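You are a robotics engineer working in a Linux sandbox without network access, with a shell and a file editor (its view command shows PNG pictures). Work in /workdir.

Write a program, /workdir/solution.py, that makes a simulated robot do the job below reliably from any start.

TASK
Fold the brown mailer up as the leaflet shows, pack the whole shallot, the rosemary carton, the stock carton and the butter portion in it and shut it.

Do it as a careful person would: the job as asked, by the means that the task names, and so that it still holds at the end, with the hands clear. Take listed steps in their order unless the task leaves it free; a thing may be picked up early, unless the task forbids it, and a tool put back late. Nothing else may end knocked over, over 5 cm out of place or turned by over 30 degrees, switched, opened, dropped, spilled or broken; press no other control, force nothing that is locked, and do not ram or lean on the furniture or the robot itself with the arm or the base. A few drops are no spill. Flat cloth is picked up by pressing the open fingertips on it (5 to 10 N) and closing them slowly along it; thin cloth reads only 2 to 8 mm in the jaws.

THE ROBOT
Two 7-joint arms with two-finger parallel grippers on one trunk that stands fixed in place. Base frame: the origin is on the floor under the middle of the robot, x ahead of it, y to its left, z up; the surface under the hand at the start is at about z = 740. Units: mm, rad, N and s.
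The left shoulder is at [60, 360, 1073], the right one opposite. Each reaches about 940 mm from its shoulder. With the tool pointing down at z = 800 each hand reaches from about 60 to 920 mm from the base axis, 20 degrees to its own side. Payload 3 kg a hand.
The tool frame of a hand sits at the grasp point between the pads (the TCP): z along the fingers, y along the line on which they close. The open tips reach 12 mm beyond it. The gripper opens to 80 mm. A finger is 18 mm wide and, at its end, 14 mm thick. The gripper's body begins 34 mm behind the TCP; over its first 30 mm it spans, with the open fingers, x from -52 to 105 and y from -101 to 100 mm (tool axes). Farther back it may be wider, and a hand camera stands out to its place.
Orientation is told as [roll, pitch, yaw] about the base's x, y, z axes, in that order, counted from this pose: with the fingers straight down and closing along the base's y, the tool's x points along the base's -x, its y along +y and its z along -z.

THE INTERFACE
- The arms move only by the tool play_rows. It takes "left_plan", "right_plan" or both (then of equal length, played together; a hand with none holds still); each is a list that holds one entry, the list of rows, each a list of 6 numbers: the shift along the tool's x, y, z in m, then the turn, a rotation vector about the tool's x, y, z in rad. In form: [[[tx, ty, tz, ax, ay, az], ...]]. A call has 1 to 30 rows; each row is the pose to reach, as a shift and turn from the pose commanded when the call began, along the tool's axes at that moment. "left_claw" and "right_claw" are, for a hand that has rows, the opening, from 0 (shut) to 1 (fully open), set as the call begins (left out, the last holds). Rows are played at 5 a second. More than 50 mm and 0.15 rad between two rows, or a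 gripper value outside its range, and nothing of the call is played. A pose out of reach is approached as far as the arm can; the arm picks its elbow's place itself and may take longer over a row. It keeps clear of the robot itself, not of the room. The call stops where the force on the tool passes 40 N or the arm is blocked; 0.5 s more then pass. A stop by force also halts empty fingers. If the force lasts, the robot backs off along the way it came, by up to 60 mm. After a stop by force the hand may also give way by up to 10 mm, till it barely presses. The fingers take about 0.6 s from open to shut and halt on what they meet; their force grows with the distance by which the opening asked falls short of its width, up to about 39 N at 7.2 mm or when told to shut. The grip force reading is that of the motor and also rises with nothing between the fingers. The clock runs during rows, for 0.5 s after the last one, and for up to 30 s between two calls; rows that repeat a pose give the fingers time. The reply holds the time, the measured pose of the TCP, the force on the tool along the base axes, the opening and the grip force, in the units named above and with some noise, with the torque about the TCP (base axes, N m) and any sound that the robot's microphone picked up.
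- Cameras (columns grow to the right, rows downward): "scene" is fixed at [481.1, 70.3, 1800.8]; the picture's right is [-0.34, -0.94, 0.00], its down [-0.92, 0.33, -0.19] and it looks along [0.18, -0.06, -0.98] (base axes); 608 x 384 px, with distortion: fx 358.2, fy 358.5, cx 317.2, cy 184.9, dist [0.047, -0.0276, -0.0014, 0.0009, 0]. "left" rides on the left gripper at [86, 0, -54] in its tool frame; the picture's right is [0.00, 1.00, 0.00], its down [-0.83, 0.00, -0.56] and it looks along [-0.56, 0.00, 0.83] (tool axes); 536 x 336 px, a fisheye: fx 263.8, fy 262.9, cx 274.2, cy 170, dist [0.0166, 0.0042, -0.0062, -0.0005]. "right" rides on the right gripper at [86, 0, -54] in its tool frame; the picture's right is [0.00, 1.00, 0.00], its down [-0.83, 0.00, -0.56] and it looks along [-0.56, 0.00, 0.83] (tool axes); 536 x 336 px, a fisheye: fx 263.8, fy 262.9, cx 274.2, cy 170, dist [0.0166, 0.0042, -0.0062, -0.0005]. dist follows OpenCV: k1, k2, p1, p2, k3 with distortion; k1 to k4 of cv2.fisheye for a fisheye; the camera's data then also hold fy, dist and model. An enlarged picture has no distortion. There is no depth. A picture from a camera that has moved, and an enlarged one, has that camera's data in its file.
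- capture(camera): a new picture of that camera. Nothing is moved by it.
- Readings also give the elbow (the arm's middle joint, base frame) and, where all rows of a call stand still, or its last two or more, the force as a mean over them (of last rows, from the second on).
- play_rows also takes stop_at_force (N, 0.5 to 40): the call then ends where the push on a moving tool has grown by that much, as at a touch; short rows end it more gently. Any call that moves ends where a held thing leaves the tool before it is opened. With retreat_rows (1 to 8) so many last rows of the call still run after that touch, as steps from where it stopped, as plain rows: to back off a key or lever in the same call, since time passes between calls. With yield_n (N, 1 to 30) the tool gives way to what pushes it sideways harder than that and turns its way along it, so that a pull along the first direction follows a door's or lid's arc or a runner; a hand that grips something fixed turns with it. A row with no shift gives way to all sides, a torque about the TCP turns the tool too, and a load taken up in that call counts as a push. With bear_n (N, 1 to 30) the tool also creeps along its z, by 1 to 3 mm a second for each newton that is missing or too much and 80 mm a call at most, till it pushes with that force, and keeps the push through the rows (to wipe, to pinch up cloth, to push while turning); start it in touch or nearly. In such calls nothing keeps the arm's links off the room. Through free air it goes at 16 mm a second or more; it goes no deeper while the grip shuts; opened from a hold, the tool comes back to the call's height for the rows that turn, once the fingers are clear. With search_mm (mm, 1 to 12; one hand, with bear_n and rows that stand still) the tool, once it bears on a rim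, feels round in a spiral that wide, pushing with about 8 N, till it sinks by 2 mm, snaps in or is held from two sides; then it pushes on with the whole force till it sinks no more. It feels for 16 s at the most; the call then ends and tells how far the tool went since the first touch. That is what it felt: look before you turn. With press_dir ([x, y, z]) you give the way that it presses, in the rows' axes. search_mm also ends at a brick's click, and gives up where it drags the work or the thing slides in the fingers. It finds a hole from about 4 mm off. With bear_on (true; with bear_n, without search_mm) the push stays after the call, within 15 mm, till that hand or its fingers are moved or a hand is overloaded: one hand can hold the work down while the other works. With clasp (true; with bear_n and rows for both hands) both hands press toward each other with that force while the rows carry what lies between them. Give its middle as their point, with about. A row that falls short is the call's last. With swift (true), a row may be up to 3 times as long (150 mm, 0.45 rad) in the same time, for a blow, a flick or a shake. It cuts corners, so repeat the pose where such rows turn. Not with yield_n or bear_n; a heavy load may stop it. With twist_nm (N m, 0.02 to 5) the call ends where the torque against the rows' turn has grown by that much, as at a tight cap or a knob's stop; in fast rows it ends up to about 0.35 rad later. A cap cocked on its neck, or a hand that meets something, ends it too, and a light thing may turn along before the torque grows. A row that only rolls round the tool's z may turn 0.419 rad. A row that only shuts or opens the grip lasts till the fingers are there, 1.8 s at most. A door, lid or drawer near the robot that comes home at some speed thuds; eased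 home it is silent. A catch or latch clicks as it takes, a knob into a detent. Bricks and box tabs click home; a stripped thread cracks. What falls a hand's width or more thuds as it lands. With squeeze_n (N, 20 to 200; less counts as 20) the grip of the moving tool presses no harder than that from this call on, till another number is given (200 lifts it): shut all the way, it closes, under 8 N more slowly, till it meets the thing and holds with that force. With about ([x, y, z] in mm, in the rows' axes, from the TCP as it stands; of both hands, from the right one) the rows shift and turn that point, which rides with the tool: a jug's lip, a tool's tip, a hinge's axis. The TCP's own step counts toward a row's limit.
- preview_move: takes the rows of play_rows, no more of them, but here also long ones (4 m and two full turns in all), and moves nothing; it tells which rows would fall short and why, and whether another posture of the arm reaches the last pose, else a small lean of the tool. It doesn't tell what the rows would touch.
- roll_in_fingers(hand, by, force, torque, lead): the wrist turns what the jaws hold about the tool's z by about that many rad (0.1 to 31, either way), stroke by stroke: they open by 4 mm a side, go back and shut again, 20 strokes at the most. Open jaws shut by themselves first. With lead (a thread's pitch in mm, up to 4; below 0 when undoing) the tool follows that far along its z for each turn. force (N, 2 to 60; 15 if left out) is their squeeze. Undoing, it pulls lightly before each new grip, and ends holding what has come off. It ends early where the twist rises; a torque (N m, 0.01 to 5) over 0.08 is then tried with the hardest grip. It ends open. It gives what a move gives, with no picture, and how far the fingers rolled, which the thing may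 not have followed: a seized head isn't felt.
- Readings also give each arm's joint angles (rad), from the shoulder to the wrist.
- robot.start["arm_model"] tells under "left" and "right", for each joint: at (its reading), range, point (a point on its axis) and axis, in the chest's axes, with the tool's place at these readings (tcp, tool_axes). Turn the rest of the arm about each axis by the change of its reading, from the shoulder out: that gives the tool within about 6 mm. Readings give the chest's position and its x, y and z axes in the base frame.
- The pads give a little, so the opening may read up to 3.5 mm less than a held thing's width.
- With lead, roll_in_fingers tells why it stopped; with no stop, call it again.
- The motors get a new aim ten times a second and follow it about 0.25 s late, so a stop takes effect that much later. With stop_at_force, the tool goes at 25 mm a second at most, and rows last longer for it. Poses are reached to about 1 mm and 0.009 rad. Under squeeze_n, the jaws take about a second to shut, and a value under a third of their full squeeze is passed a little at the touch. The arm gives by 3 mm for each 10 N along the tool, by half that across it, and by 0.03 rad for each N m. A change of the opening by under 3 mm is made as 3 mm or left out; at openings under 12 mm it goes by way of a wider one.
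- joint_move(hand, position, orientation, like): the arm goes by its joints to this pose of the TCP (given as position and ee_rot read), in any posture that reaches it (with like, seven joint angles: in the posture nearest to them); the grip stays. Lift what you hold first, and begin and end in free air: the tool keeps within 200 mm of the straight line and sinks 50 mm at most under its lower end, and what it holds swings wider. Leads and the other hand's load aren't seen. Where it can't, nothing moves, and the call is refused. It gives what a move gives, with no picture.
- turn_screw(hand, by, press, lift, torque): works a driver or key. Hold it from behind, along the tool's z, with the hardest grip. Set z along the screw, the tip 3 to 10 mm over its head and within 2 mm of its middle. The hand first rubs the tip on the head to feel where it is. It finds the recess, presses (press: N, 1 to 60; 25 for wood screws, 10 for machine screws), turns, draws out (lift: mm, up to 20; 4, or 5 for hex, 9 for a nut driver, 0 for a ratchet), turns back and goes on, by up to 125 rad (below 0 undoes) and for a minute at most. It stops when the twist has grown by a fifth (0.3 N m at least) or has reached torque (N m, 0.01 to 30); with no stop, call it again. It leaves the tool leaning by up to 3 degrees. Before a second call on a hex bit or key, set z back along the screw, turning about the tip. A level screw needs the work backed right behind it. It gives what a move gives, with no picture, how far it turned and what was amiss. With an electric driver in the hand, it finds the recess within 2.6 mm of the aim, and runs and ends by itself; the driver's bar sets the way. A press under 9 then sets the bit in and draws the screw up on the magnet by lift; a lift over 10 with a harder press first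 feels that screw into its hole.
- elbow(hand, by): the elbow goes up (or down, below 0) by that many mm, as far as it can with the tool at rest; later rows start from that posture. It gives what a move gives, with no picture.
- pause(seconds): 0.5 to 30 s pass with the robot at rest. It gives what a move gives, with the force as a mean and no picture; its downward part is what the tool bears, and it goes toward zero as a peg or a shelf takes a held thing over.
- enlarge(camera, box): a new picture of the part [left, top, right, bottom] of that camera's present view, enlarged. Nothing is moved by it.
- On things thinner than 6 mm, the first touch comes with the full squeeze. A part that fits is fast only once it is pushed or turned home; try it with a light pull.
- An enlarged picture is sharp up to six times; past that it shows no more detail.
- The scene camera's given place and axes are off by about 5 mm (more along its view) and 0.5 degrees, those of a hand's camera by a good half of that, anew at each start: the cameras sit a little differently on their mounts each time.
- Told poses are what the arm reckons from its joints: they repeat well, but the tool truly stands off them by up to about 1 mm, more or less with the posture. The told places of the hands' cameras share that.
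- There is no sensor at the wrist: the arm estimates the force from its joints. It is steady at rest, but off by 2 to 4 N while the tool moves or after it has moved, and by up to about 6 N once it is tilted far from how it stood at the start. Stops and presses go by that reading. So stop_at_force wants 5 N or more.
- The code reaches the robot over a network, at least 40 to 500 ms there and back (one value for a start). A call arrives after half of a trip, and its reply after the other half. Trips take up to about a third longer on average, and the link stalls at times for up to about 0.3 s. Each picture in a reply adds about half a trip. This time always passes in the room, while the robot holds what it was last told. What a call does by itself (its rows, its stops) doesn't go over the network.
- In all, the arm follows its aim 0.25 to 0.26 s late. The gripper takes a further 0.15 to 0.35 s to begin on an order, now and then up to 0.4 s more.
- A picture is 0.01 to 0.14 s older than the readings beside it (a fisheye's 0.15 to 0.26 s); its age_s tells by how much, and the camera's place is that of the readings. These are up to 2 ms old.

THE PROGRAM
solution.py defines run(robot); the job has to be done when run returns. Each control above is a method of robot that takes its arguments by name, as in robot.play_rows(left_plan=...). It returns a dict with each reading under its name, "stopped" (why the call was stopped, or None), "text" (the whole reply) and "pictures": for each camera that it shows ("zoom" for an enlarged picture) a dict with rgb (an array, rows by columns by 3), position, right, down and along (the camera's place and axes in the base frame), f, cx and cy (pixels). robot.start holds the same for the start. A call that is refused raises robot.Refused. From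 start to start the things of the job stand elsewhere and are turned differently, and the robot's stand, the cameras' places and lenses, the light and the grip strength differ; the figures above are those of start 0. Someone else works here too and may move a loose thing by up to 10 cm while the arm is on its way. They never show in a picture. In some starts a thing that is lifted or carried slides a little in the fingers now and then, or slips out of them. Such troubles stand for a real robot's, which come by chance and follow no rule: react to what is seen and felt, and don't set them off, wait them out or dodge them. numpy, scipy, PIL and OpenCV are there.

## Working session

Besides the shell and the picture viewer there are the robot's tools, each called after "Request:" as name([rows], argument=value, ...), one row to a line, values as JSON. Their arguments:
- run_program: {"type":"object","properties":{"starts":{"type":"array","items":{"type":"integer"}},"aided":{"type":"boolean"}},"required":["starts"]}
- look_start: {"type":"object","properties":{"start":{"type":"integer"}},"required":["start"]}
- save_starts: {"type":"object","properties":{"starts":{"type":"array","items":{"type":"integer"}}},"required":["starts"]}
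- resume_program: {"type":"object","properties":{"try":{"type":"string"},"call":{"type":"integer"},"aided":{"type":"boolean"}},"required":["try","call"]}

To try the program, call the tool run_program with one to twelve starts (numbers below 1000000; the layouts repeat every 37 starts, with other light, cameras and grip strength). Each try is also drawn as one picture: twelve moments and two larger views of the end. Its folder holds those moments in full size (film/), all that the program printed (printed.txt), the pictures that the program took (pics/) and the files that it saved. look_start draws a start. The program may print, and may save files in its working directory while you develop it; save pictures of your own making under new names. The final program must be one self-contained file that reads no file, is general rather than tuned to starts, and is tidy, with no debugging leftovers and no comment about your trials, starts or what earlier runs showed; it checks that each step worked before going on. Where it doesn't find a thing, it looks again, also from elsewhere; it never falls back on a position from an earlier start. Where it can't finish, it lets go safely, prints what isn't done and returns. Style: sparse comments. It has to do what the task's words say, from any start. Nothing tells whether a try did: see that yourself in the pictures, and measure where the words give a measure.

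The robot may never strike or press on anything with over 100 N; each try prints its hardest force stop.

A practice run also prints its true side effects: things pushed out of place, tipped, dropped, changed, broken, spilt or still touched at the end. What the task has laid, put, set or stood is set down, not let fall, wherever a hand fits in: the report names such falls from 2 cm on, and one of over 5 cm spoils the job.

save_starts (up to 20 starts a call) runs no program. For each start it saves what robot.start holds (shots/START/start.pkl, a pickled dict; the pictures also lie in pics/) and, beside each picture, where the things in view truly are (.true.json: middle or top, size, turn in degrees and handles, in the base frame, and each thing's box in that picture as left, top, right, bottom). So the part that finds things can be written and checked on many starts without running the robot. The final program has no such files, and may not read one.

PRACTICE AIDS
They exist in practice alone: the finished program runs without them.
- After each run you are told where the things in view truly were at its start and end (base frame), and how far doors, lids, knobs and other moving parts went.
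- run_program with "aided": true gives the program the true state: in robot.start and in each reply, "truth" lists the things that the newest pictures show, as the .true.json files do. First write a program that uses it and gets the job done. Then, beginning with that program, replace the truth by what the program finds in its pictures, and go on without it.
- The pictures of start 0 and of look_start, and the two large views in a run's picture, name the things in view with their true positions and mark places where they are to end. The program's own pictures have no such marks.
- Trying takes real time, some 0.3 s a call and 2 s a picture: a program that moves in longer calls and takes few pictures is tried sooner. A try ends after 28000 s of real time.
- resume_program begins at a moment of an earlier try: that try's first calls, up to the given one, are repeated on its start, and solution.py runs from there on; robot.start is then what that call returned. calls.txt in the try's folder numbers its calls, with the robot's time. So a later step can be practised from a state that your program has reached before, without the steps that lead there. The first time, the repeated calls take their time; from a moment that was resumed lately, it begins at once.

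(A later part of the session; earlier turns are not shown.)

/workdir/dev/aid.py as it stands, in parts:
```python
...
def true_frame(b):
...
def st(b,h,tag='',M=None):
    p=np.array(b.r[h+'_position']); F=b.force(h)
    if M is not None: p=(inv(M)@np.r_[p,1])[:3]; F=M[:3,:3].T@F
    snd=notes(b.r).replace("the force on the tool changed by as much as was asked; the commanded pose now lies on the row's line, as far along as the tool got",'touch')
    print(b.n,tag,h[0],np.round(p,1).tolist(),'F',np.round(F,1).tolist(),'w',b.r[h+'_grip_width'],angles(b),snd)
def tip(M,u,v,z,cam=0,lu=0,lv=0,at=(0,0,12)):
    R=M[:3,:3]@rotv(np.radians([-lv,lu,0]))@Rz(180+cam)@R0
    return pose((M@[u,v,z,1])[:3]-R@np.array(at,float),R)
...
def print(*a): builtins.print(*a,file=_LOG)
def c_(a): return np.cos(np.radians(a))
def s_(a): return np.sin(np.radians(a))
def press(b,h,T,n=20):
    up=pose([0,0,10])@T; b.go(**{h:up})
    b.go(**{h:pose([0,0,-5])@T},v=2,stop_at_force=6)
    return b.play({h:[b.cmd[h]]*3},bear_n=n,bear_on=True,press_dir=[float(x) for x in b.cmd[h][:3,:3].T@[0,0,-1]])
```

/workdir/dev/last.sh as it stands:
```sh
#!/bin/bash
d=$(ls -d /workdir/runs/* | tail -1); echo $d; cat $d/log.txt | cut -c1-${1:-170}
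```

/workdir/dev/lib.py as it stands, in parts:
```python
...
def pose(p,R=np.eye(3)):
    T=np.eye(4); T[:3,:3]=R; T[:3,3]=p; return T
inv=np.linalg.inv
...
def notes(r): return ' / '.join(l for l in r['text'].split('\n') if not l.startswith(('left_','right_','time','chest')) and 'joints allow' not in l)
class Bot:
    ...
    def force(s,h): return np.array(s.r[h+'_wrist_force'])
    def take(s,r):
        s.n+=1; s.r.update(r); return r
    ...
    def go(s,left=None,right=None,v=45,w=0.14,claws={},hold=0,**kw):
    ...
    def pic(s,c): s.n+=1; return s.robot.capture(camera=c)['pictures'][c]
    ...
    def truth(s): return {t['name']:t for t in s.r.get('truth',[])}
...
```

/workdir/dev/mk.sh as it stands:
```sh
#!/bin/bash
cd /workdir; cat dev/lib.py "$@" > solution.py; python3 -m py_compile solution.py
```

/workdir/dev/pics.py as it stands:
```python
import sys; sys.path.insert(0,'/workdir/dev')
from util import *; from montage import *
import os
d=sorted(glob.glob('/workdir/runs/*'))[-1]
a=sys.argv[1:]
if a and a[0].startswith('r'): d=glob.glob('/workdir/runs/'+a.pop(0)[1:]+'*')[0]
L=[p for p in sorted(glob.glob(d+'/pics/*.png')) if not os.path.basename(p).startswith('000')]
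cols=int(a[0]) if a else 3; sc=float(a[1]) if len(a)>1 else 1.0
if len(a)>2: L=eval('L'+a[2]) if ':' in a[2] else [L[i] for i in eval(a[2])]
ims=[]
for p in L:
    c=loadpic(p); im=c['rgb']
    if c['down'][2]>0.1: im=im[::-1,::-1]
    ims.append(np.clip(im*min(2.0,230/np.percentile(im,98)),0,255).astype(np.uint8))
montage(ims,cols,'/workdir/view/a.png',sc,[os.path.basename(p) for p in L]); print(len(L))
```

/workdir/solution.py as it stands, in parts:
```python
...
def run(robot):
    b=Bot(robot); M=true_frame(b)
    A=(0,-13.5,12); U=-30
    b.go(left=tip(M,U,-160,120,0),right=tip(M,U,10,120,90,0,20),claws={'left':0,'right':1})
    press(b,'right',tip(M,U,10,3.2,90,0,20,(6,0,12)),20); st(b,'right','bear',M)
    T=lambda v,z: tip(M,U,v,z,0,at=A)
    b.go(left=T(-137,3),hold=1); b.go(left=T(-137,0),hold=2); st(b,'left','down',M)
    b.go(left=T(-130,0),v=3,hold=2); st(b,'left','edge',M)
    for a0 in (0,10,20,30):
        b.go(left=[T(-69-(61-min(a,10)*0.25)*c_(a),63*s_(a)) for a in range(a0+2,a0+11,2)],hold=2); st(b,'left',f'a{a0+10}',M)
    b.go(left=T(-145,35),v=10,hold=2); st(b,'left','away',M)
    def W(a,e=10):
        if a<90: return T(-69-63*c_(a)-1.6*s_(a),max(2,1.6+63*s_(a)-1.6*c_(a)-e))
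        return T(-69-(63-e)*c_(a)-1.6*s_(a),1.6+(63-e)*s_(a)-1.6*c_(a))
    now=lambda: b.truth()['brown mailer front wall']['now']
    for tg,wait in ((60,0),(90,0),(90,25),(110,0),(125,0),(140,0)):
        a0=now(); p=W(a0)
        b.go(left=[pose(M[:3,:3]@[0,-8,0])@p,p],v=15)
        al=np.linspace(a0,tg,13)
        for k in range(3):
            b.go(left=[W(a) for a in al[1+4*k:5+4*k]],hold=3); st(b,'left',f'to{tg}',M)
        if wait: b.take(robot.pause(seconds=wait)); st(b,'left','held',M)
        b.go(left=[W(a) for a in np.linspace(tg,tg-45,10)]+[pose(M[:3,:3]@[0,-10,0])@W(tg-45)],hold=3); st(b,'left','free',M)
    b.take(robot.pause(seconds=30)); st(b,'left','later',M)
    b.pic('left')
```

View /workdir/view/a.png

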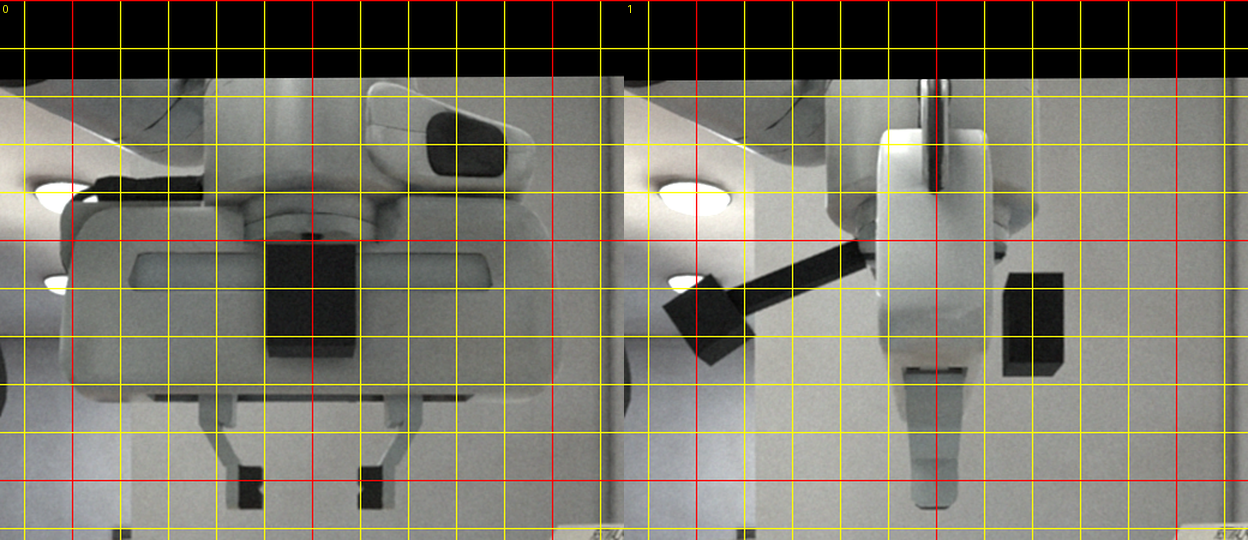

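```bash
cd /workdir
cat >> dev/aid.py <<'E'
def _box(x0,x1,y0,y1,z0,z1): return np.array([[x0,y0,z0],[x1,y1,z1]],float)
HANDBOX=[_box(-24,24,-104,104,-115,-34),_box(-52,-28,-16,16,-85,-44),_box(76,113,-16,16,-85,-48),_box(24,80,-8,8,-100,-68),_box(-45,45,-45,45,-260,-105),_box(-30,30,-92,92,-165,-115),_box(-10,10,-60,60,-34,12)]
_PTS=np.concatenate([np.stack(np.meshgrid(*[np.linspace(B[0,i],B[1,i],max(2,int((B[1,i]-B[0,i])/14))) for i in range(3)]),-1).reshape(-1,3) for B in HANDBOX])
def hand_gap(A,B):
    d=1e9
    for T in (inv(A)@B,inv(B)@A):
        P=_PTS@T[:3,:3].T+T[:3,3]
        for X in HANDBOX: d=min(d,np.linalg.norm(np.maximum(0,np.maximum(X[0]-P,P-X[1])),axis=1).min())
    return d
_play=Bot.play
def _checked(s,plans,claws={},**kw):
    n=len(next(iter(plans.values())))
    g=min(hand_gap(*[plans[h][i] if h in plans else s.cmd[h] for h in ('left','right')]) for i in list(range(0,n,3))+[n-1])
    if g<15: print('GAP',round(g))
    r=_play(s,plans,claws,**kw)
    if 'would meet' in r['text'] or (r['stopped'] and 'stop_at_force' not in kw): print('ABORT',s.n,notes(r)[:200]); raise Quit
    return r
Bot.play=_checked
class Quit(Exception): pass
def run(robot):
    b=Bot(robot)
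    try: main(b)
    except Quit: b.pic('scene'); b.pic('left'); b.pic('right')
E
cat > dev/e2.py <<'E'
def main(b):
    M=true_frame(b); robot=b.robot
    A=(-9,0,12); U=-30
    b.go(left=tip(M,U,-160,120,-90),right=tip(M,U,20,120,90,0,20),claws={'left':0,'right':1})
    press(b,'right',tip(M,U,20,3.2,90,0,20,(9,0,12)),22); st(b,'right','bear',M)
    T=lambda v,z,l=0: tip(M,U,v,z,-90,0,-l,at=A)
    b.go(left=T(-137,3),hold=1); b.go(left=T(-137,0),hold=2)
    b.go(left=T(-130,0),v=3,hold=2); st(b,'left','edge',M)
    for a0 in (0,20):
        b.go(left=[T(-69-(61-min(a,10)*0.25)*c_(a),63*s_(a)) for a in range(a0+2,a0+21,2)],hold=2); st(b,'left',f'a{a0+20}',M)
    b.go(left=T(-145,35),v=10,hold=2); st(b,'left','away',M)
    def W(a,e=10):
        if a<90: return T(-69-63*c_(a)-1.6*s_(a),max(2,1.6+63*s_(a)-1.6*c_(a)-e),a/9)
        return T(-69-(63-e)*c_(a)-1.6*s_(a),1.6+(63-e)*s_(a)-1.6*c_(a),10)
    now=lambda: b.truth()['brown mailer front wall']['now']
    for tg,wait in ((60,0),(90,0),(90,25),(110,0),(125,0),(140,0)):
        a0=now(); p=W(a0)
        b.go(left=[pose(M[:3,:3]@[0,-8,0])@p,p],v=15)
        al=np.linspace(a0,tg,13)
        b.go(left=[W(a) for a in al[1:]],hold=3); st(b,'left',f'to{tg}',M)
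        if wait: b.take(robot.pause(seconds=wait)); st(b,'left','held',M)
        b.go(left=[W(a) for a in np.linspace(tg,tg-30,7)]+[pose(M[:3,:3]@[0,-20,0])@W(tg-30)],hold=3); st(b,'left','free',M)
    b.take(robot.pause(seconds=30)); st(b,'left','later',M)
E
dev/mk.sh dev/aid.py dev/e2.py
```

```text
(no output)
```

Request:
run_program(starts=[5], aided=true)

```text
start 5: the program ran to its end; ended at 134 s after 30 calls; force stops 0; side effects: kit box is still touched; picture: runs/013_start5/film.png
truly, at the start (base frame, mm): brown mailer middle [613.0, 9.0, 742.0], turned -172.0 degrees; whole shallot middle [640.0, 304.0, 755.0], turned -166.0 degrees; brown mailer inside top [614.0, 5.0, 743.0], turned -172.0 degrees; rosemary carton middle [480.0, 249.0, 751.0], turned -50.0 degrees; stock carton middle [588.0, -419.0, 751.0], turned 68.0 degrees; butter portion middle [448.0, -336.0, 751.0], turned 58.0 degrees; brown mailer right lid wing middle [523.0, -208.0, 742.0], turned to 0.0 degrees (shut 90.0, open 0.0); brown mailer front wall middle [599.0, 108.0, 742.0], turned to -0.0 degrees (shut 90.0, open 0.0); brown mailer lid middle [642.0, -189.0, 742.0], turned to -0.0 degrees (shut 90.0, open 0.0); brown mailer tuck flap middle [655.0, -283.0, 742.0], turned to 0.0 degrees (shut 90.0, open 0.0); brown mailer left front ear middle [734.0, 126.0, 742.0], turned to -0.0 degrees (shut 90.0, open 0.0); brown mailer right back ear middle [493.0, -109.0, 742.0], turned to -0.0 degrees (shut 90.0, open 0.0); brown mailer right front ear middle [465.0, 88.0, 742.0], turned to -0.0 degrees (shut 90.0, open 0.0); brown mailer back wall middle [628.0, -91.0, 742.0], turned to 0.0 degrees (shut 90.0, open 0.0); brown mailer left outer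 wall middle [752.0, 29.0, 742.0], turned to 0.0 degrees (shut 90.0, open 0.0); brown mailer right outer wall middle [475.0, -11.0, 742.0], turned to 0.0 degrees (shut 90.0, open 0.0)
truly, at the end (base frame, mm): brown mailer middle [615.0, 9.0, 741.0], turned -172.0 degrees; whole shallot middle [640.0, 304.0, 755.0], turned -166.0 degrees; brown mailer inside top [615.0, 5.0, 743.0], turned -172.0 degrees; rosemary carton middle [480.0, 249.0, 751.0], turned -50.0 degrees; stock carton middle [588.0, -419.0, 751.0], turned 68.0 degrees; butter portion middle [448.0, -336.0, 751.0], turned 58.0 degrees; brown mailer front wall middle [601.0, 108.0, 742.0], turned to 0.5 degrees (shut 90.0, open 0.0); brown mailer back wall middle [629.0, -91.0, 741.0], turned to 0.0 degrees (shut 90.0, open 0.0); brown mailer left outer wall middle [754.0, 28.0, 742.0], turned to 0.0 degrees (shut 90.0, open 0.0); brown mailer left front ear middle [736.0, 126.0, 742.0], turned to 0.0 degrees (shut 90.0, open 0.0); brown mailer left back ear middle [764.0, -70.0, 742.0], turned to 0.0 degrees (shut 90.0, open 0.0); brown mailer left wall top middle [788.0, 33.0, 742.0], turned to -0.0 degrees (shut 90.0, open 0.0); brown mailer right outer wall middle [476.0, -11.0, 742.0], turned to 0.1 degrees (shut 90.0, open 0.0); brown mailer right front ear middle [466.0, 88.0, 742.0], turned to 0.0 degrees (shut 90.0, open 0.0); brown mailer left inner wall middle [822.0, 38.0, 742.0], turned to -0.0 degrees (shut 90.0, open 0.0); brown mailer right back ear middle [494.0, -109.0, 742.0], turned to 0.0 degrees (shut 90.0, open 0.0)
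truly, parts that move: brown mailer right lid wing turns from 90 (shut) to 0 (open) degrees: 0 at the start, 0 to 0 on the way, 0 at the end; brown mailer front wall turns from 90 (shut) to 0 (open) degrees: -0 at the start, -0 to 0.5 on the way, 0.5 at the end; brown mailer lid turns from 90 (shut) to 0 (open) degrees: -0 at the start, -0 to -0 on the way, -0 at the end; brown mailer tuck flap turns from 90 (shut) to 0 (open) degrees: 0 at the start, 0 to 0 on the way, 0 at the end; brown mailer left front ear turns from 90 (shut) to 0 (open) degrees: -0 at the start, -0 to -0 on the way, 0 at the end; brown mailer right back ear turns from 90 (shut) to 0 (open) degrees: -0 at the start, -0 to -0 on the way, 0 at the end; brown mailer right front ear turns from 90 (shut) to 0 (open) degrees: -0 at the start, -0 to -0 on the way, 0 at the end; brown mailer back wall turns from 90 (shut) to 0 (open) degrees: 0 at the start, 0 to 0 on the way, 0 at the end
```

```bash
cd /workdir; dev/last.sh 150
```

```text
/workdir/runs/013_start5
4 bear r [-30.6, 15.7, 18.0] F [5.2, 0.2, 21.0] w 79.6  | [613.0, 9.0, 741.0] -172.0 0 
7 edge l [-29.3, -141.2, 12.2] F [-0.6, -4.6, 0.2] w 0.0  | [613.0, 9.0, 741.0] -172.0 0 
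8 a20 l [-29.5, -132.7, 33.9] F [0.1, 1.3, -0.4] w 0.0  | [614.0, 8.0, 741.0] -172.0 0 
9 a40 l [-29.7, -122.9, 52.6] F [-1.3, 1.5, -1.3] w 0.0  | [614.0, 8.0, 741.0] -172.0 0 
10 away l [-29.5, -153.7, 47.1] F [-0.5, 1.0, 0.5] w 0.0  | [614.0, 8.0, 741.0] -172.0 0 
12 to60 l [-29.5, -112.4, 56.5] F [-0.0, 1.3, -0.5] w 0.0  | [614.0, 8.0, 741.0] -172.0 0 
13 free l [-29.5, -153.7, 33.6] F [0.3, 0.7, 0.7] w 0.0  | [614.0, 8.0, 741.0] -172.0 0 
15 to90 l [-29.4, -81.6, 65.1] F [-0.9, 0.8, 1.1] w 0.0  | [614.0, 9.0, 741.0] -172.0 0 
16 free l [-29.6, -132.2, 56.4] F [-0.1, 2.7, 0.9] w 0.0  | [614.0, 9.0, 741.0] -172.0 0 
18 to90 l [-30.1, -81.4, 65.2] F [-0.9, 0.8, 1.1] w 0.0  | [614.0, 9.0, 741.0] -172.0 0 
19 held l [-30.1, -81.3, 65.2] F [-0.9, 0.9, 1.0] w 0.0  | [614.0, 9.0, 741.0] -172.0 0 
20 free l [-29.8, -131.7, 56.0] F [-0.4, 4.1, -0.5] w 0.0  | [614.0, 9.0, 741.0] -172.0 0 
GAP 14
22 to110 l [-29.7, -62.9, 62.4] F [0.2, 1.2, 0.5] w 0.0  | [615.0, 9.0, 741.0] -172.0 0 
GAP 14
23 free l [-29.7, -111.8, 63.4] F [-0.1, 1.5, 1.3] w 0.0  | [615.0, 9.0, 741.0] -172.0 0 
GAP 0
25 to125 l [-29.3, -50.7, 56.4] F [-1.3, 0.4, 0.8] w 0.0  | [615.0, 9.0, 741.0] -172.0 0 
GAP 0
26 free l [-30.1, -96.0, 65.2] F [0.1, 3.1, 1.2] w 0.0  | [615.0, 9.0, 741.0] -172.0 0 
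GAP 0
28 to140 l [-31.5, -43.6, 54.1] F [5.0, -11.9, 13.2] w 0.0  | [615.0, 9.0, 741.0] -172.0 0 
GAP 0
29 free l [-30.1, -82.6, 62.4] F [-1.0, 2.9, 0.0] w 0.0  | [615.0, 9.0, 741.0] -172.0 0 
30 later l [-30.1, -82.6, 62.4] F [-0.8, 2.8, 0.0] w 0.0  | [615.0, 9.0, 741.0] -172.0 0 
```

```bash
cd /workdir; cat > dev/e3.py <<'E'
def main(b):
    M=true_frame(b); robot=b.robot; U=-30
    b.go(left=tip(M,U,-160,120,0),right=tip(M,U,20,120,90,0,20),claws={'left':0,'right':1})
    press(b,'right',tip(M,U,20,3.2,90,0,20,(9,0,12)),22); st(b,'right','bear',M)
    now=lambda: b.truth()['brown mailer front wall']['now']
    for name,cam,lv,A,cl,z0 in (('yout',0,0,(0,-13.5,12),0,0),('youtz1.5',0,0,(0,-13.5,12),0,1.5),('yout_in10',0,10,(0,-13.5,12),0,0),('x',-90,0,(-9,0,12),0,0),('xopen',-90,0,(-9,0,12),1,0),('x_in10',-90,10,(-9,0,12),0,0),('pad',0,-3,(0,40,12),1,0.7)):
        for push in (2,4):
            M=true_frame(b)
            T=lambda v,z: tip(M,U,v,z,cam,0,lv,at=A)
            b.go(left=T(-140,25),claws={'left':cl},hold=2); b.go(left=[T(-136,3),T(-136,z0)],v=8,hold=1)
            b.go(left=T(-132+push,z0),v=2,hold=1)
            out=[(round(now(),1),np.round(M[:3,:3].T@b.force('left'),0)[1:].tolist())]
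            for z in (1.5,3,6,12):
                b.go(left=T(-132+push+z*z/126+min(z,6)*0.3,z0+z),v=1.5,hold=1)
                out.append((round(now(),1),np.round(M[:3,:3].T@b.force('left'),0)[1:].tolist()))
            b.go(left=T(-140,15),v=10)
            print(name,push,out,'rest',now())
            if now()>1:
                b.go(left=[T(-140,30),T(-115,30),T(-115,3)],v=10); b.go(left=T(-140,25))
E
dev/mk.sh dev/aid.py dev/e3.py
```

```text
(no output)
```

Request:
run_program(starts=[5], aided=true)

```text
start 5: the program ran to its end; ended at 176 s after 105 calls; force stops 1, the hardest at 40 N; side effects: kit box is still touched; picture: runs/014_start5/film.png
truly, at the start (base frame, mm): brown mailer middle [613.0, 9.0, 742.0], turned -172.0 degrees; whole shallot middle [640.0, 304.0, 755.0], turned -166.0 degrees; brown mailer inside top [614.0, 5.0, 743.0], turned -172.0 degrees; rosemary carton middle [480.0, 249.0, 751.0], turned -50.0 degrees; stock carton middle [588.0, -419.0, 751.0], turned 68.0 degrees; butter portion middle [448.0, -336.0, 751.0], turned 58.0 degrees; brown mailer right lid wing middle [523.0, -208.0, 742.0], turned to 0.0 degrees (shut 90.0, open 0.0); brown mailer front wall middle [599.0, 108.0, 742.0], turned to -0.0 degrees (shut 90.0, open 0.0); brown mailer lid middle [642.0, -189.0, 742.0], turned to -0.0 degrees (shut 90.0, open 0.0); brown mailer tuck flap middle [655.0, -283.0, 742.0], turned to 0.0 degrees (shut 90.0, open 0.0); brown mailer left front ear middle [734.0, 126.0, 742.0], turned to -0.0 degrees (shut 90.0, open 0.0); brown mailer right back ear middle [493.0, -109.0, 742.0], turned to -0.0 degrees (shut 90.0, open 0.0); brown mailer right front ear middle [465.0, 88.0, 742.0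], turned to -0.0 degrees (shut 90.0, open 0.0); brown mailer back wall middle [628.0, -91.0, 742.0], turned to 0.0 degrees (shut 90.0, open 0.0); brown mailer left outer wall middle [752.0, 29.0, 742.0], turned to 0.0 degrees (shut 90.0, open 0.0); brown mailer right outer wall middle [475.0, -11.0, 742.0], turned to 0.0 degrees (shut 90.0, open 0.0)
truly, at the end (base frame, mm): brown mailer middle [625.0, 3.0, 741.0], turned -173.0 degrees; whole shallot middle [640.0, 304.0, 755.0], turned -166.0 degrees; brown mailer inside top [625.0, -1.0, 743.0], turned -173.0 degrees; rosemary carton middle [480.0, 249.0, 751.0], turned -50.0 degrees; stock carton middle [588.0, -419.0, 751.0], turned 68.0 degrees; brown mailer front wall middle [612.0, 103.0, 742.0], turned to 0.1 degrees (shut 90.0, open 0.0); brown mailer back wall middle [637.0, -97.0, 742.0], turned to 0.0 degrees (shut 90.0, open 0.0); brown mailer left outer wall middle [764.0, 21.0, 742.0], turned to 0.0 degrees (shut 90.0, open 0.0); brown mailer left front ear middle [747.0, 119.0, 742.0], turned to 0.0 degrees (shut 90.0, open 0.0); brown mailer left back ear middle [772.0, -78.0, 742.0], turned to 0.0 degrees (shut 90.0, open 0.0); brown mailer left wall top middle [798.0, 25.0, 742.0], turned to -0.0 degrees (shut 90.0, open 0.0); brown mailer right front ear middle [477.0, 85.0, 742.0], turned to 0.0 degrees (shut 90.0, open 0.0); brown mailer right outer wall middle [486.0, -14.0, 742.0], turned to 0.0 degrees (shut 90.0, open 0.0); brown mailer left inner wall middle [832.0, 29.0, 742.0], turned to -0.0 degrees (shut 90.0, open 0.0); brown mailer lid middle [649.0, -195.0, 742.0], turned to -0.0 degrees (shut 90.0, open 0.0); brown mailer right back ear middle [502.0, -112.0, 742.0], turned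 to 0.0 degrees (shut 90.0, open 0.0)
truly, parts that move: brown mailer right lid wing turns from 90 (shut) to 0 (open) degrees: 0 at the start, 0 to 0 on the way, 0 at the end; brown mailer front wall turns from 90 (shut) to 0 (open) degrees: -0 at the start, -0 to 9.5 on the way, 0.1 at the end; brown mailer lid turns from 90 (shut) to 0 (open) degrees: -0 at the start, -0 to -0 on the way, -0 at the end; brown mailer tuck flap turns from 90 (shut) to 0 (open) degrees: 0 at the start, 0 to 0 on the way, 0 at the end; brown mailer left front ear turns from 90 (shut) to 0 (open) degrees: -0 at the start, -0 to -0 on the way, 0 at the end; brown mailer right back ear turns from 90 (shut) to 0 (open) degrees: -0 at the start, -0 to -0 on the way, 0 at the end; brown mailer right front ear turns from 90 (shut) to 0 (open) degrees: -0 at the start, -0 to -0 on the way, 0 at the end; brown mailer back wall turns from 90 (shut) to 0 (open) degrees: 0 at the start, 0 to 0 on the way, 0 at the end
```

```bash
cd /workdir; dev/last.sh 170
```

```text
/workdir/runs/014_start5
4 bear r [-30.2, 15.3, 18.0] F [6.2, -0.8, 21.6] w 80.0  | [613.0, 9.0, 741.0] -172.0 0 
yout 2 [(0.0, [-3.0, 2.0]), (1.0, [-2.0, -1.0]), (1.9, [-4.0, -1.0]), (5.1, [-4.0, -2.0]), (9.3, [-5.0, -3.0])] rest 0.0
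yout 4 [(0.0, [-6.0, 2.0]), (0.3, [-7.0, -1.0]), (1.4, [-7.0, -1.0]), (4.1, [-9.0, -1.0]), (9.1, [-8.0, -2.0])] rest 0.0
youtz1.5 2 [(0.0, [-3.0, 2.0]), (0.4, [-3.0, 0.0]), (2.0, [-4.0, -1.0]), (4.1, [-6.0, -2.0]), (9.1, [-6.0, -5.0])] rest 0.0
GAP 15
youtz1.5 4 [(0.0, [-8.0, 1.0]), (0.1, [-10.0, -0.0]), (1.6, [-9.0, -2.0]), (4.4, [-8.0, -3.0]), (9.5, [-9.0, -3.0])] rest 0.0
GAP 11
GAP 5
GAP 5
GAP 4
GAP 4
GAP 4
GAP 11
yout_in10 2 [(0.0, [-2.0, 2.0]), (0.4, [-3.0, -1.0]), (2.1, [-4.0, -1.0]), (3.8, [-5.0, -2.0]), (8.7, [-6.0, -4.0])] rest 0.0
GAP 11
GAP 3
GAP 3
GAP 2
GAP 2
GAP 2
GAP 10
yout_in10 4 [(0.0, [-7.0, 3.0]), (0.6, [-7.0, 0.0]), (0.9, [-8.0, 0.0]), (4.0, [-8.0, -1.0]), (8.2, [-9.0, -4.0])] rest 0.0
x 2 [(0.0, [-4.0, 1.0]), (0.6, [-6.0, 0.0]), (1.7, [-6.0, -0.0]), (3.9, [-7.0, -1.0]), (8.7, [-6.0, -2.0])] rest 0.0
x 4 [(0.0, [-9.0, 1.0]), (0.3, [-10.0, 0.0]), (1.1, [-9.0, -0.0]), (3.7, [-11.0, -3.0]), (9.1, [-11.0, -3.0])] rest 0.0
xopen 2 [(0.0, [-3.0, -1.0]), (0.5, [-5.0, -1.0]), (2.0, [-5.0, -2.0]), (4.2, [-7.0, -4.0]), (8.8, [-9.0, -3.0])] rest 0.0
xopen 4 [(0.0, [-9.0, 1.0]), (0.0, [-10.0, 0.0]), (1.5, [-10.0, -1.0]), (3.7, [-11.0, -2.0]), (8.9, [-12.0, -2.0])] rest 0.0
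x_in10 2 [(0.0, [-5.0, 2.0]), (0.5, [-5.0, -0.0]), (1.2, [-7.0, -1.0]), (4.1, [-6.0, -1.0]), (8.9, [-8.0, -3.0])] rest 0.0
x_in10 4 [(-0.0, [-10.0, 4.0]), (0.1, [-12.0, 0.0]), (1.0, [-11.0, -0.0]), (3.1, [-11.0, -2.0]), (8.3, [-11.0, -3.0])] rest 0.0
GAP 0
SHORT left 14 0.09 
GAP 0
ABORT 102 stops so far: 1, the hardest at 40 N / stopped in row 2 (left hand): the force on the tool passed its limit at 40 N (the readings are from after the stop) (hand
```

```bash
cd /workdir; cat > dev/e3.py <<'E'
def main(b):
    M=true_frame(b); robot=b.robot; U=-30
    b.go(left=tip(M,U,-160,120,0),right=tip(M,U,30,120,90,0,25),claws={'left':0,'right':1})
    press(b,'right',tip(M,U,30,3.2,90,0,25,(9,0,12)),22)
    now=lambda: b.truth()['brown mailer front wall']['now']
    for name,cam,lv,A,cl,z0 in (('x',-90,0,(-9,0,12),0,0),('xlow',-90,0,(-9,0,12),0,-1),('yout',0,0,(0,-13.5,12),0,0)):
        for push in (1.5,3.5):
          out=[]
          for sp in (0.75,1.5,2.2,3,6,2.2,1.5):
            M=true_frame(b)
            T=lambda v,z: tip(M,U,v,z,cam,0,lv,at=A)
            b.go(left=[T(-140,15),T(-136,3),T(-136,z0)],v=8,hold=1,claws={'left':cl})
            b.go(left=T(-132+push,z0),v=2,hold=1); f=(M[:3,:3].T@b.force('left'))[1]; zz=b.r['left_position'][2]-752
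            b.go(left=[T(-132+push+z*z/126+min(z,6)*0.3,z0+z) for z in np.arange(sp,12.1,sp)],hold=1)
            out.append(f"{sp}:f{f:.0f},z{zz:.1f},a{now():.1f}/{b.r['left_position'][2]-752:.1f}")
            b.go(left=T(-140,15),v=10)
          print(name,push,*out)
E
dev/mk.sh dev/aid.py dev/e3.py
```

```text
(no output)
```

Request:
run_program(starts=[5], aided=true)

```text
start 5: the program ran to its end; ended at 326 s after 172 calls; force stops 0; side effects: kit box is still touched; picture: runs/015_start5/film.png
truly, at the start (base frame, mm): brown mailer middle [613.0, 9.0, 742.0], turned -172.0 degrees; whole shallot middle [640.0, 304.0, 755.0], turned -166.0 degrees; brown mailer inside top [614.0, 5.0, 743.0], turned -172.0 degrees; rosemary carton middle [480.0, 249.0, 751.0], turned -50.0 degrees; stock carton middle [588.0, -419.0, 751.0], turned 68.0 degrees; butter portion middle [448.0, -336.0, 751.0], turned 58.0 degrees; brown mailer right lid wing middle [523.0, -208.0, 742.0], turned to 0.0 degrees (shut 90.0, open 0.0); brown mailer front wall middle [599.0, 108.0, 742.0], turned to -0.0 degrees (shut 90.0, open 0.0); brown mailer lid middle [642.0, -189.0, 742.0], turned to -0.0 degrees (shut 90.0, open 0.0); brown mailer tuck flap middle [655.0, -283.0, 742.0], turned to 0.0 degrees (shut 90.0, open 0.0); brown mailer left front ear middle [734.0, 126.0, 742.0], turned to -0.0 degrees (shut 90.0, open 0.0); brown mailer right back ear middle [493.0, -109.0, 742.0], turned to -0.0 degrees (shut 90.0, open 0.0); brown mailer right front ear middle [465.0, 88.0, 742.0], turned to -0.0 degrees (shut 90.0, open 0.0); brown mailer back wall middle [628.0, -91.0, 742.0], turned to 0.0 degrees (shut 90.0, open 0.0); brown mailer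 left outer wall middle [752.0, 29.0, 742.0], turned to 0.0 degrees (shut 90.0, open 0.0); brown mailer right outer wall middle [475.0, -11.0, 742.0], turned to 0.0 degrees (shut 90.0, open 0.0)
truly, at the end (base frame, mm): brown mailer middle [618.0, 7.0, 741.0], turned -172.0 degrees; whole shallot middle [640.0, 304.0, 755.0], turned -166.0 degrees; brown mailer inside top [618.0, 3.0, 743.0], turned -172.0 degrees; rosemary carton middle [480.0, 249.0, 751.0], turned -50.0 degrees; stock carton middle [588.0, -419.0, 751.0], turned 68.0 degrees; butter portion middle [448.0, -336.0, 751.0], turned 58.0 degrees; brown mailer front wall middle [604.0, 106.0, 741.0], turned to 0.0 degrees (shut 90.0, open 0.0); brown mailer back wall middle [631.0, -93.0, 741.0], turned to 0.0 degrees (shut 90.0, open 0.0); brown mailer left outer wall middle [756.0, 25.0, 742.0], turned to 0.0 degrees (shut 90.0, open 0.0); brown mailer left front ear middle [739.0, 123.0, 741.0], turned to 0.0 degrees (shut 90.0, open 0.0); brown mailer left back ear middle [766.0, -74.0, 742.0], turned to 0.0 degrees (shut 90.0, open 0.0); brown mailer left wall top middle [791.0, 30.0, 742.0], turned to -0.0 degrees (shut 90.0, open 0.0); brown mailer right outer wall middle [479.0, -12.0, 742.0], turned to 0.0 degrees (shut 90.0, open 0.0); brown mailer right front ear middle [470.0, 87.0, 742.0], turned to 0.0 degrees (shut 90.0, open 0.0); brown mailer lid middle [644.0, -191.0, 742.0], turned to -0.0 degrees (shut 90.0, open 0.0); brown mailer right back ear middle [496.0, -110.0, 742.0], turned to 0.0 degrees (shut 90.0, open 0.0)
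truly, parts that move: brown mailer right lid wing turns from 90 (shut) to 0 (open) degrees: 0 at the start, 0 to 0 on the way, 0 at the end; brown mailer front wall turns from 90 (shut) to 0 (open) degrees: -0 at the start, -0 to 9.5 on the way, 0 at the end; brown mailer lid turns from 90 (shut) to 0 (open) degrees: -0 at the start, -0 to -0 on the way, -0 at the end; brown mailer tuck flap turns from 90 (shut) to 0 (open) degrees: 0 at the start, 0 to 0 on the way, 0 at the end; brown mailer left front ear turns from 90 (shut) to 0 (open) degrees: -0 at the start, -0 to -0 on the way, 0 at the end; brown mailer right back ear turns from 90 (shut) to 0 (open) degrees: -0 at the start, -0 to -0 on the way, 0 at the end; brown mailer right front ear turns from 90 (shut) to 0 (open) degrees: -0 at the start, -0 to -0 on the way, 0 at the end; brown mailer back wall turns from 90 (shut) to 0 (open) degrees: 0 at the start, 0 to 0 on the way, 0 at the end
```

```bash
cd /workdir; dev/last.sh 270
```

```text
/workdir/runs/015_start5
x 1.5 0.75:f-3,z0.3,a8.7/11.3 1.5:f-3,z0.5,a9.1/11.3 2.2:f-3,z0.4,a8.1/9.9 3:f-4,z0.3,a8.9/10.7 6:f-4,z0.2,a9.5/11.3 2.2:f-2,z0.6,a8.4/10.2 1.5:f-3,z0.6,a8.8/11.1
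x 3.5 0.75:f-6,z0.2,a9.1/10.5 1.5:f-8,z0.2,a9.3/10.7 2.2:f-7,z0.2,a8.6/10.2 3:f-8,z0.4,a9.4/10.9 6:f-6,z0.5,a9.2/10.9 2.2:f-7,z0.3,a8.3/9.5 1.5:f-7,z0.2,a9.1/10.5
xlow 1.5 0.75:f-3,z0.0,a7.3/9.0 1.5:f-5,z0.0,a7.5/9.0 2.2:f-6,z0.1,a7.0/8.2 3:f-5,z0.0,a8.1/9.6 6:f-5,z0.0,a8.0/9.2 2.2:f-4,z0.0,a7.1/8.0 1.5:f-5,z0.0,a7.9/9.5
xlow 3.5 0.75:f-9,z-0.1,a8.0/9.0 1.5:f-10,z-0.1,a7.3/8.2 2.2:f-7,z0.1,a6.7/7.6 3:f-11,z0.1,a7.5/8.5 6:f-7,z0.1,a7.7/8.7 2.2:f-6,z0.0,a6.2/7.2 1.5:f-8,z0.0,a7.6/8.5
yout 1.5 0.75:f-4,z0.0,a8.8/9.9 1.5:f-5,z0.2,a8.9/10.2 2.2:f-5,z0.1,a8.4/9.3 3:f-4,z0.3,a9.3/10.4 6:f-4,z0.2,a9.2/10.3 2.2:f-4,z0.3,a8.0/9.1 1.5:f-4,z0.1,a9.0/10.0
yout 3.5 0.75:f-7,z0.3,a8.7/9.9 1.5:f-9,z0.3,a8.9/10.0 2.2:f-8,z0.2,a8.0/8.9 3:f-7,z0.3,a8.7/9.7 6:f-8,z0.1,a8.6/9.7 2.2:f-9,z0.3,a8.1/9.0 1.5:f-5,z0.1,a8.7/9.8
```

```bash
cd /workdir; python3 - <<'E'
s=open('dev/e2.py').read()
s=s.replace("U,20,120,90,0,20","U,35,120,90,0,30").replace("U,20,3.2,90,0,20","U,35,3.2,90,0,30").replace(",22); st",",27); st")
s=s.replace("b.go(left=T(-130,0),v=3,hold=2); st(b,'left','edge',M)","b.go(left=T(-129,0),v=2,hold=2); st(b,'left','edge',M)")
s=s.replace("for a0 in (0,20):","for a0 in (0,10,20,30):").replace("a0+21,2","a0+11,2").replace("a{a0+20}","a{a0+10}").replace("(61-min(a,10)*0.25)","(60-min(a,6)*0.3)")
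s=s.replace("a/9)","a/5)").replace("c_(a),10)","c_(a),18)").replace("(140,0)","(135,0)")
open('dev/e2.py','w').write(s)
E
dev/mk.sh dev/aid.py dev/e2.py
```

```text
(no output)
```

Request:
run_program(starts=[5], aided=true)

```text
start 5: the program ran to its end; ended at 19 s after 11 calls; force stops 1, the hardest at 40 N; side effects: kit box is still touched; picture: runs/016_start5/film.png
truly, at the start (base frame, mm): brown mailer middle [613.0, 9.0, 742.0], turned -172.0 degrees; whole shallot middle [640.0, 304.0, 755.0], turned -166.0 degrees; brown mailer inside top [614.0, 5.0, 743.0], turned -172.0 degrees; rosemary carton middle [480.0, 249.0, 751.0], turned -50.0 degrees; stock carton middle [588.0, -419.0, 751.0], turned 68.0 degrees; butter portion middle [448.0, -336.0, 751.0], turned 58.0 degrees; brown mailer right lid wing middle [523.0, -208.0, 742.0], turned to 0.0 degrees (shut 90.0, open 0.0); brown mailer front wall middle [599.0, 108.0, 742.0], turned to -0.0 degrees (shut 90.0, open 0.0); brown mailer lid middle [642.0, -189.0, 742.0], turned to -0.0 degrees (shut 90.0, open 0.0); brown mailer tuck flap middle [655.0, -283.0, 742.0], turned to 0.0 degrees (shut 90.0, open 0.0); brown mailer left front ear middle [734.0, 126.0, 742.0], turned to -0.0 degrees (shut 90.0, open 0.0); brown mailer right back ear middle [493.0, -109.0, 742.0], turned to -0.0 degrees (shut 90.0, open 0.0); brown mailer right front ear middle [465.0, 88.0, 742.0], turned to -0.0 degrees (shut 90.0, open 0.0); brown mailer back wall middle [628.0, -91.0, 742.0], turned to 0.0 degrees (shut 90.0, open 0.0); brown mailer left outer wall middle [752.0, 29.0, 742.0], turned to 0.0 degrees (shut 90.0, open 0.0); brown mailer right outer wall middle [475.0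, -11.0, 742.0], turned to 0.0 degrees (shut 90.0, open 0.0)
truly, at the end (base frame, mm): brown mailer middle [614.0, 8.0, 741.0], turned -172.0 degrees; whole shallot middle [640.0, 304.0, 755.0], turned -166.0 degrees; brown mailer inside top [615.0, 4.0, 743.0], turned -172.0 degrees; rosemary carton middle [480.0, 249.0, 751.0], turned -50.0 degrees; stock carton middle [588.0, -419.0, 751.0], turned 68.0 degrees; brown mailer front wall middle [600.0, 107.0, 742.0], turned to 0.5 degrees (shut 90.0, open 0.0); brown mailer back wall middle [629.0, -92.0, 741.0], turned to -0.0 degrees (shut 90.0, open 0.0); brown mailer left outer wall middle [753.0, 27.0, 742.0], turned to 0.1 degrees (shut 90.0, open 0.0); brown mailer left front ear middle [735.0, 125.0, 742.0], turned to 0.0 degrees (shut 90.0, open 0.0); brown mailer left back ear middle [763.0, -72.0, 742.0], turned to 0.1 degrees (shut 90.0, open 0.0); brown mailer left wall top middle [788.0, 32.0, 742.0], turned to -0.0 degrees (shut 90.0, open 0.0); brown mailer lid middle [642.0, -190.0, 742.0], turned to 0.0 degrees (shut 90.0, open 0.0); brown mailer right front ear middle [466.0, 87.0, 742.0], turned to -0.0 degrees (shut 90.0, open 0.0); brown mailer right outer wall middle [476.0, -12.0, 742.0], turned to 0.0 degrees (shut 90.0, open 0.0); brown mailer right back ear middle [494.0, -110.0, 742.0], turned to 0.0 degrees (shut 90.0, open 0.0); brown mailer left inner wall middle [821.0, 37.0, 742.0], turned to -0.0 degrees (shut 90.0, open 0.0)
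truly, parts that move: brown mailer right lid wing turns from 90 (shut) to 0 (open) degrees: 0 at the start, 0 to 0 on the way, 0 at the end; brown mailer front wall turns from 90 (shut) to 0 (open) degrees: -0 at the start, -0 to 0.5 on the way, 0.5 at the end; brown mailer lid turns from 90 (shut) to 0 (open) degrees: -0 at the start, -0 to -0 on the way, 0 at the end; brown mailer tuck flap turns from 90 (shut) to 0 (open) degrees: 0 at the start, 0 to 0 on the way, 0 at the end; brown mailer left front ear turns from 90 (shut) to 0 (open) degrees: -0 at the start, -0 to -0 on the way, 0 at the end; brown mailer right back ear turns from 90 (shut) to 0 (open) degrees: -0 at the start, -0 to -0 on the way, 0 at the end; brown mailer right front ear turns from 90 (shut) to 0 (open) degrees: -0 at the start, -0 to -0 on the way, -0 at the end; brown mailer back wall turns from 90 (shut) to 0 (open) degrees: 0 at the start, 0 to 0 on the way, -0 at the end
```

```bash
cd /workdir; dev/last.sh 150
```

```text
/workdir/runs/016_start5
4 bear r [-30.7, 33.5, 18.3] F [7.6, 1.8, 25.5] w 79.8  | [613.0, 9.0, 741.0] -172.0 0 
7 edge l [-29.8, -141.3, 12.1] F [1.6, -7.8, 3.0] w 0.0  | [614.0, 9.0, 741.0] -172.0 0 
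ABORT 8 stops so far: 1, the hardest at 40 N / stopped in row 7 (right hand): the force on the tool passed its limit at 40 N (the readings are from af
```

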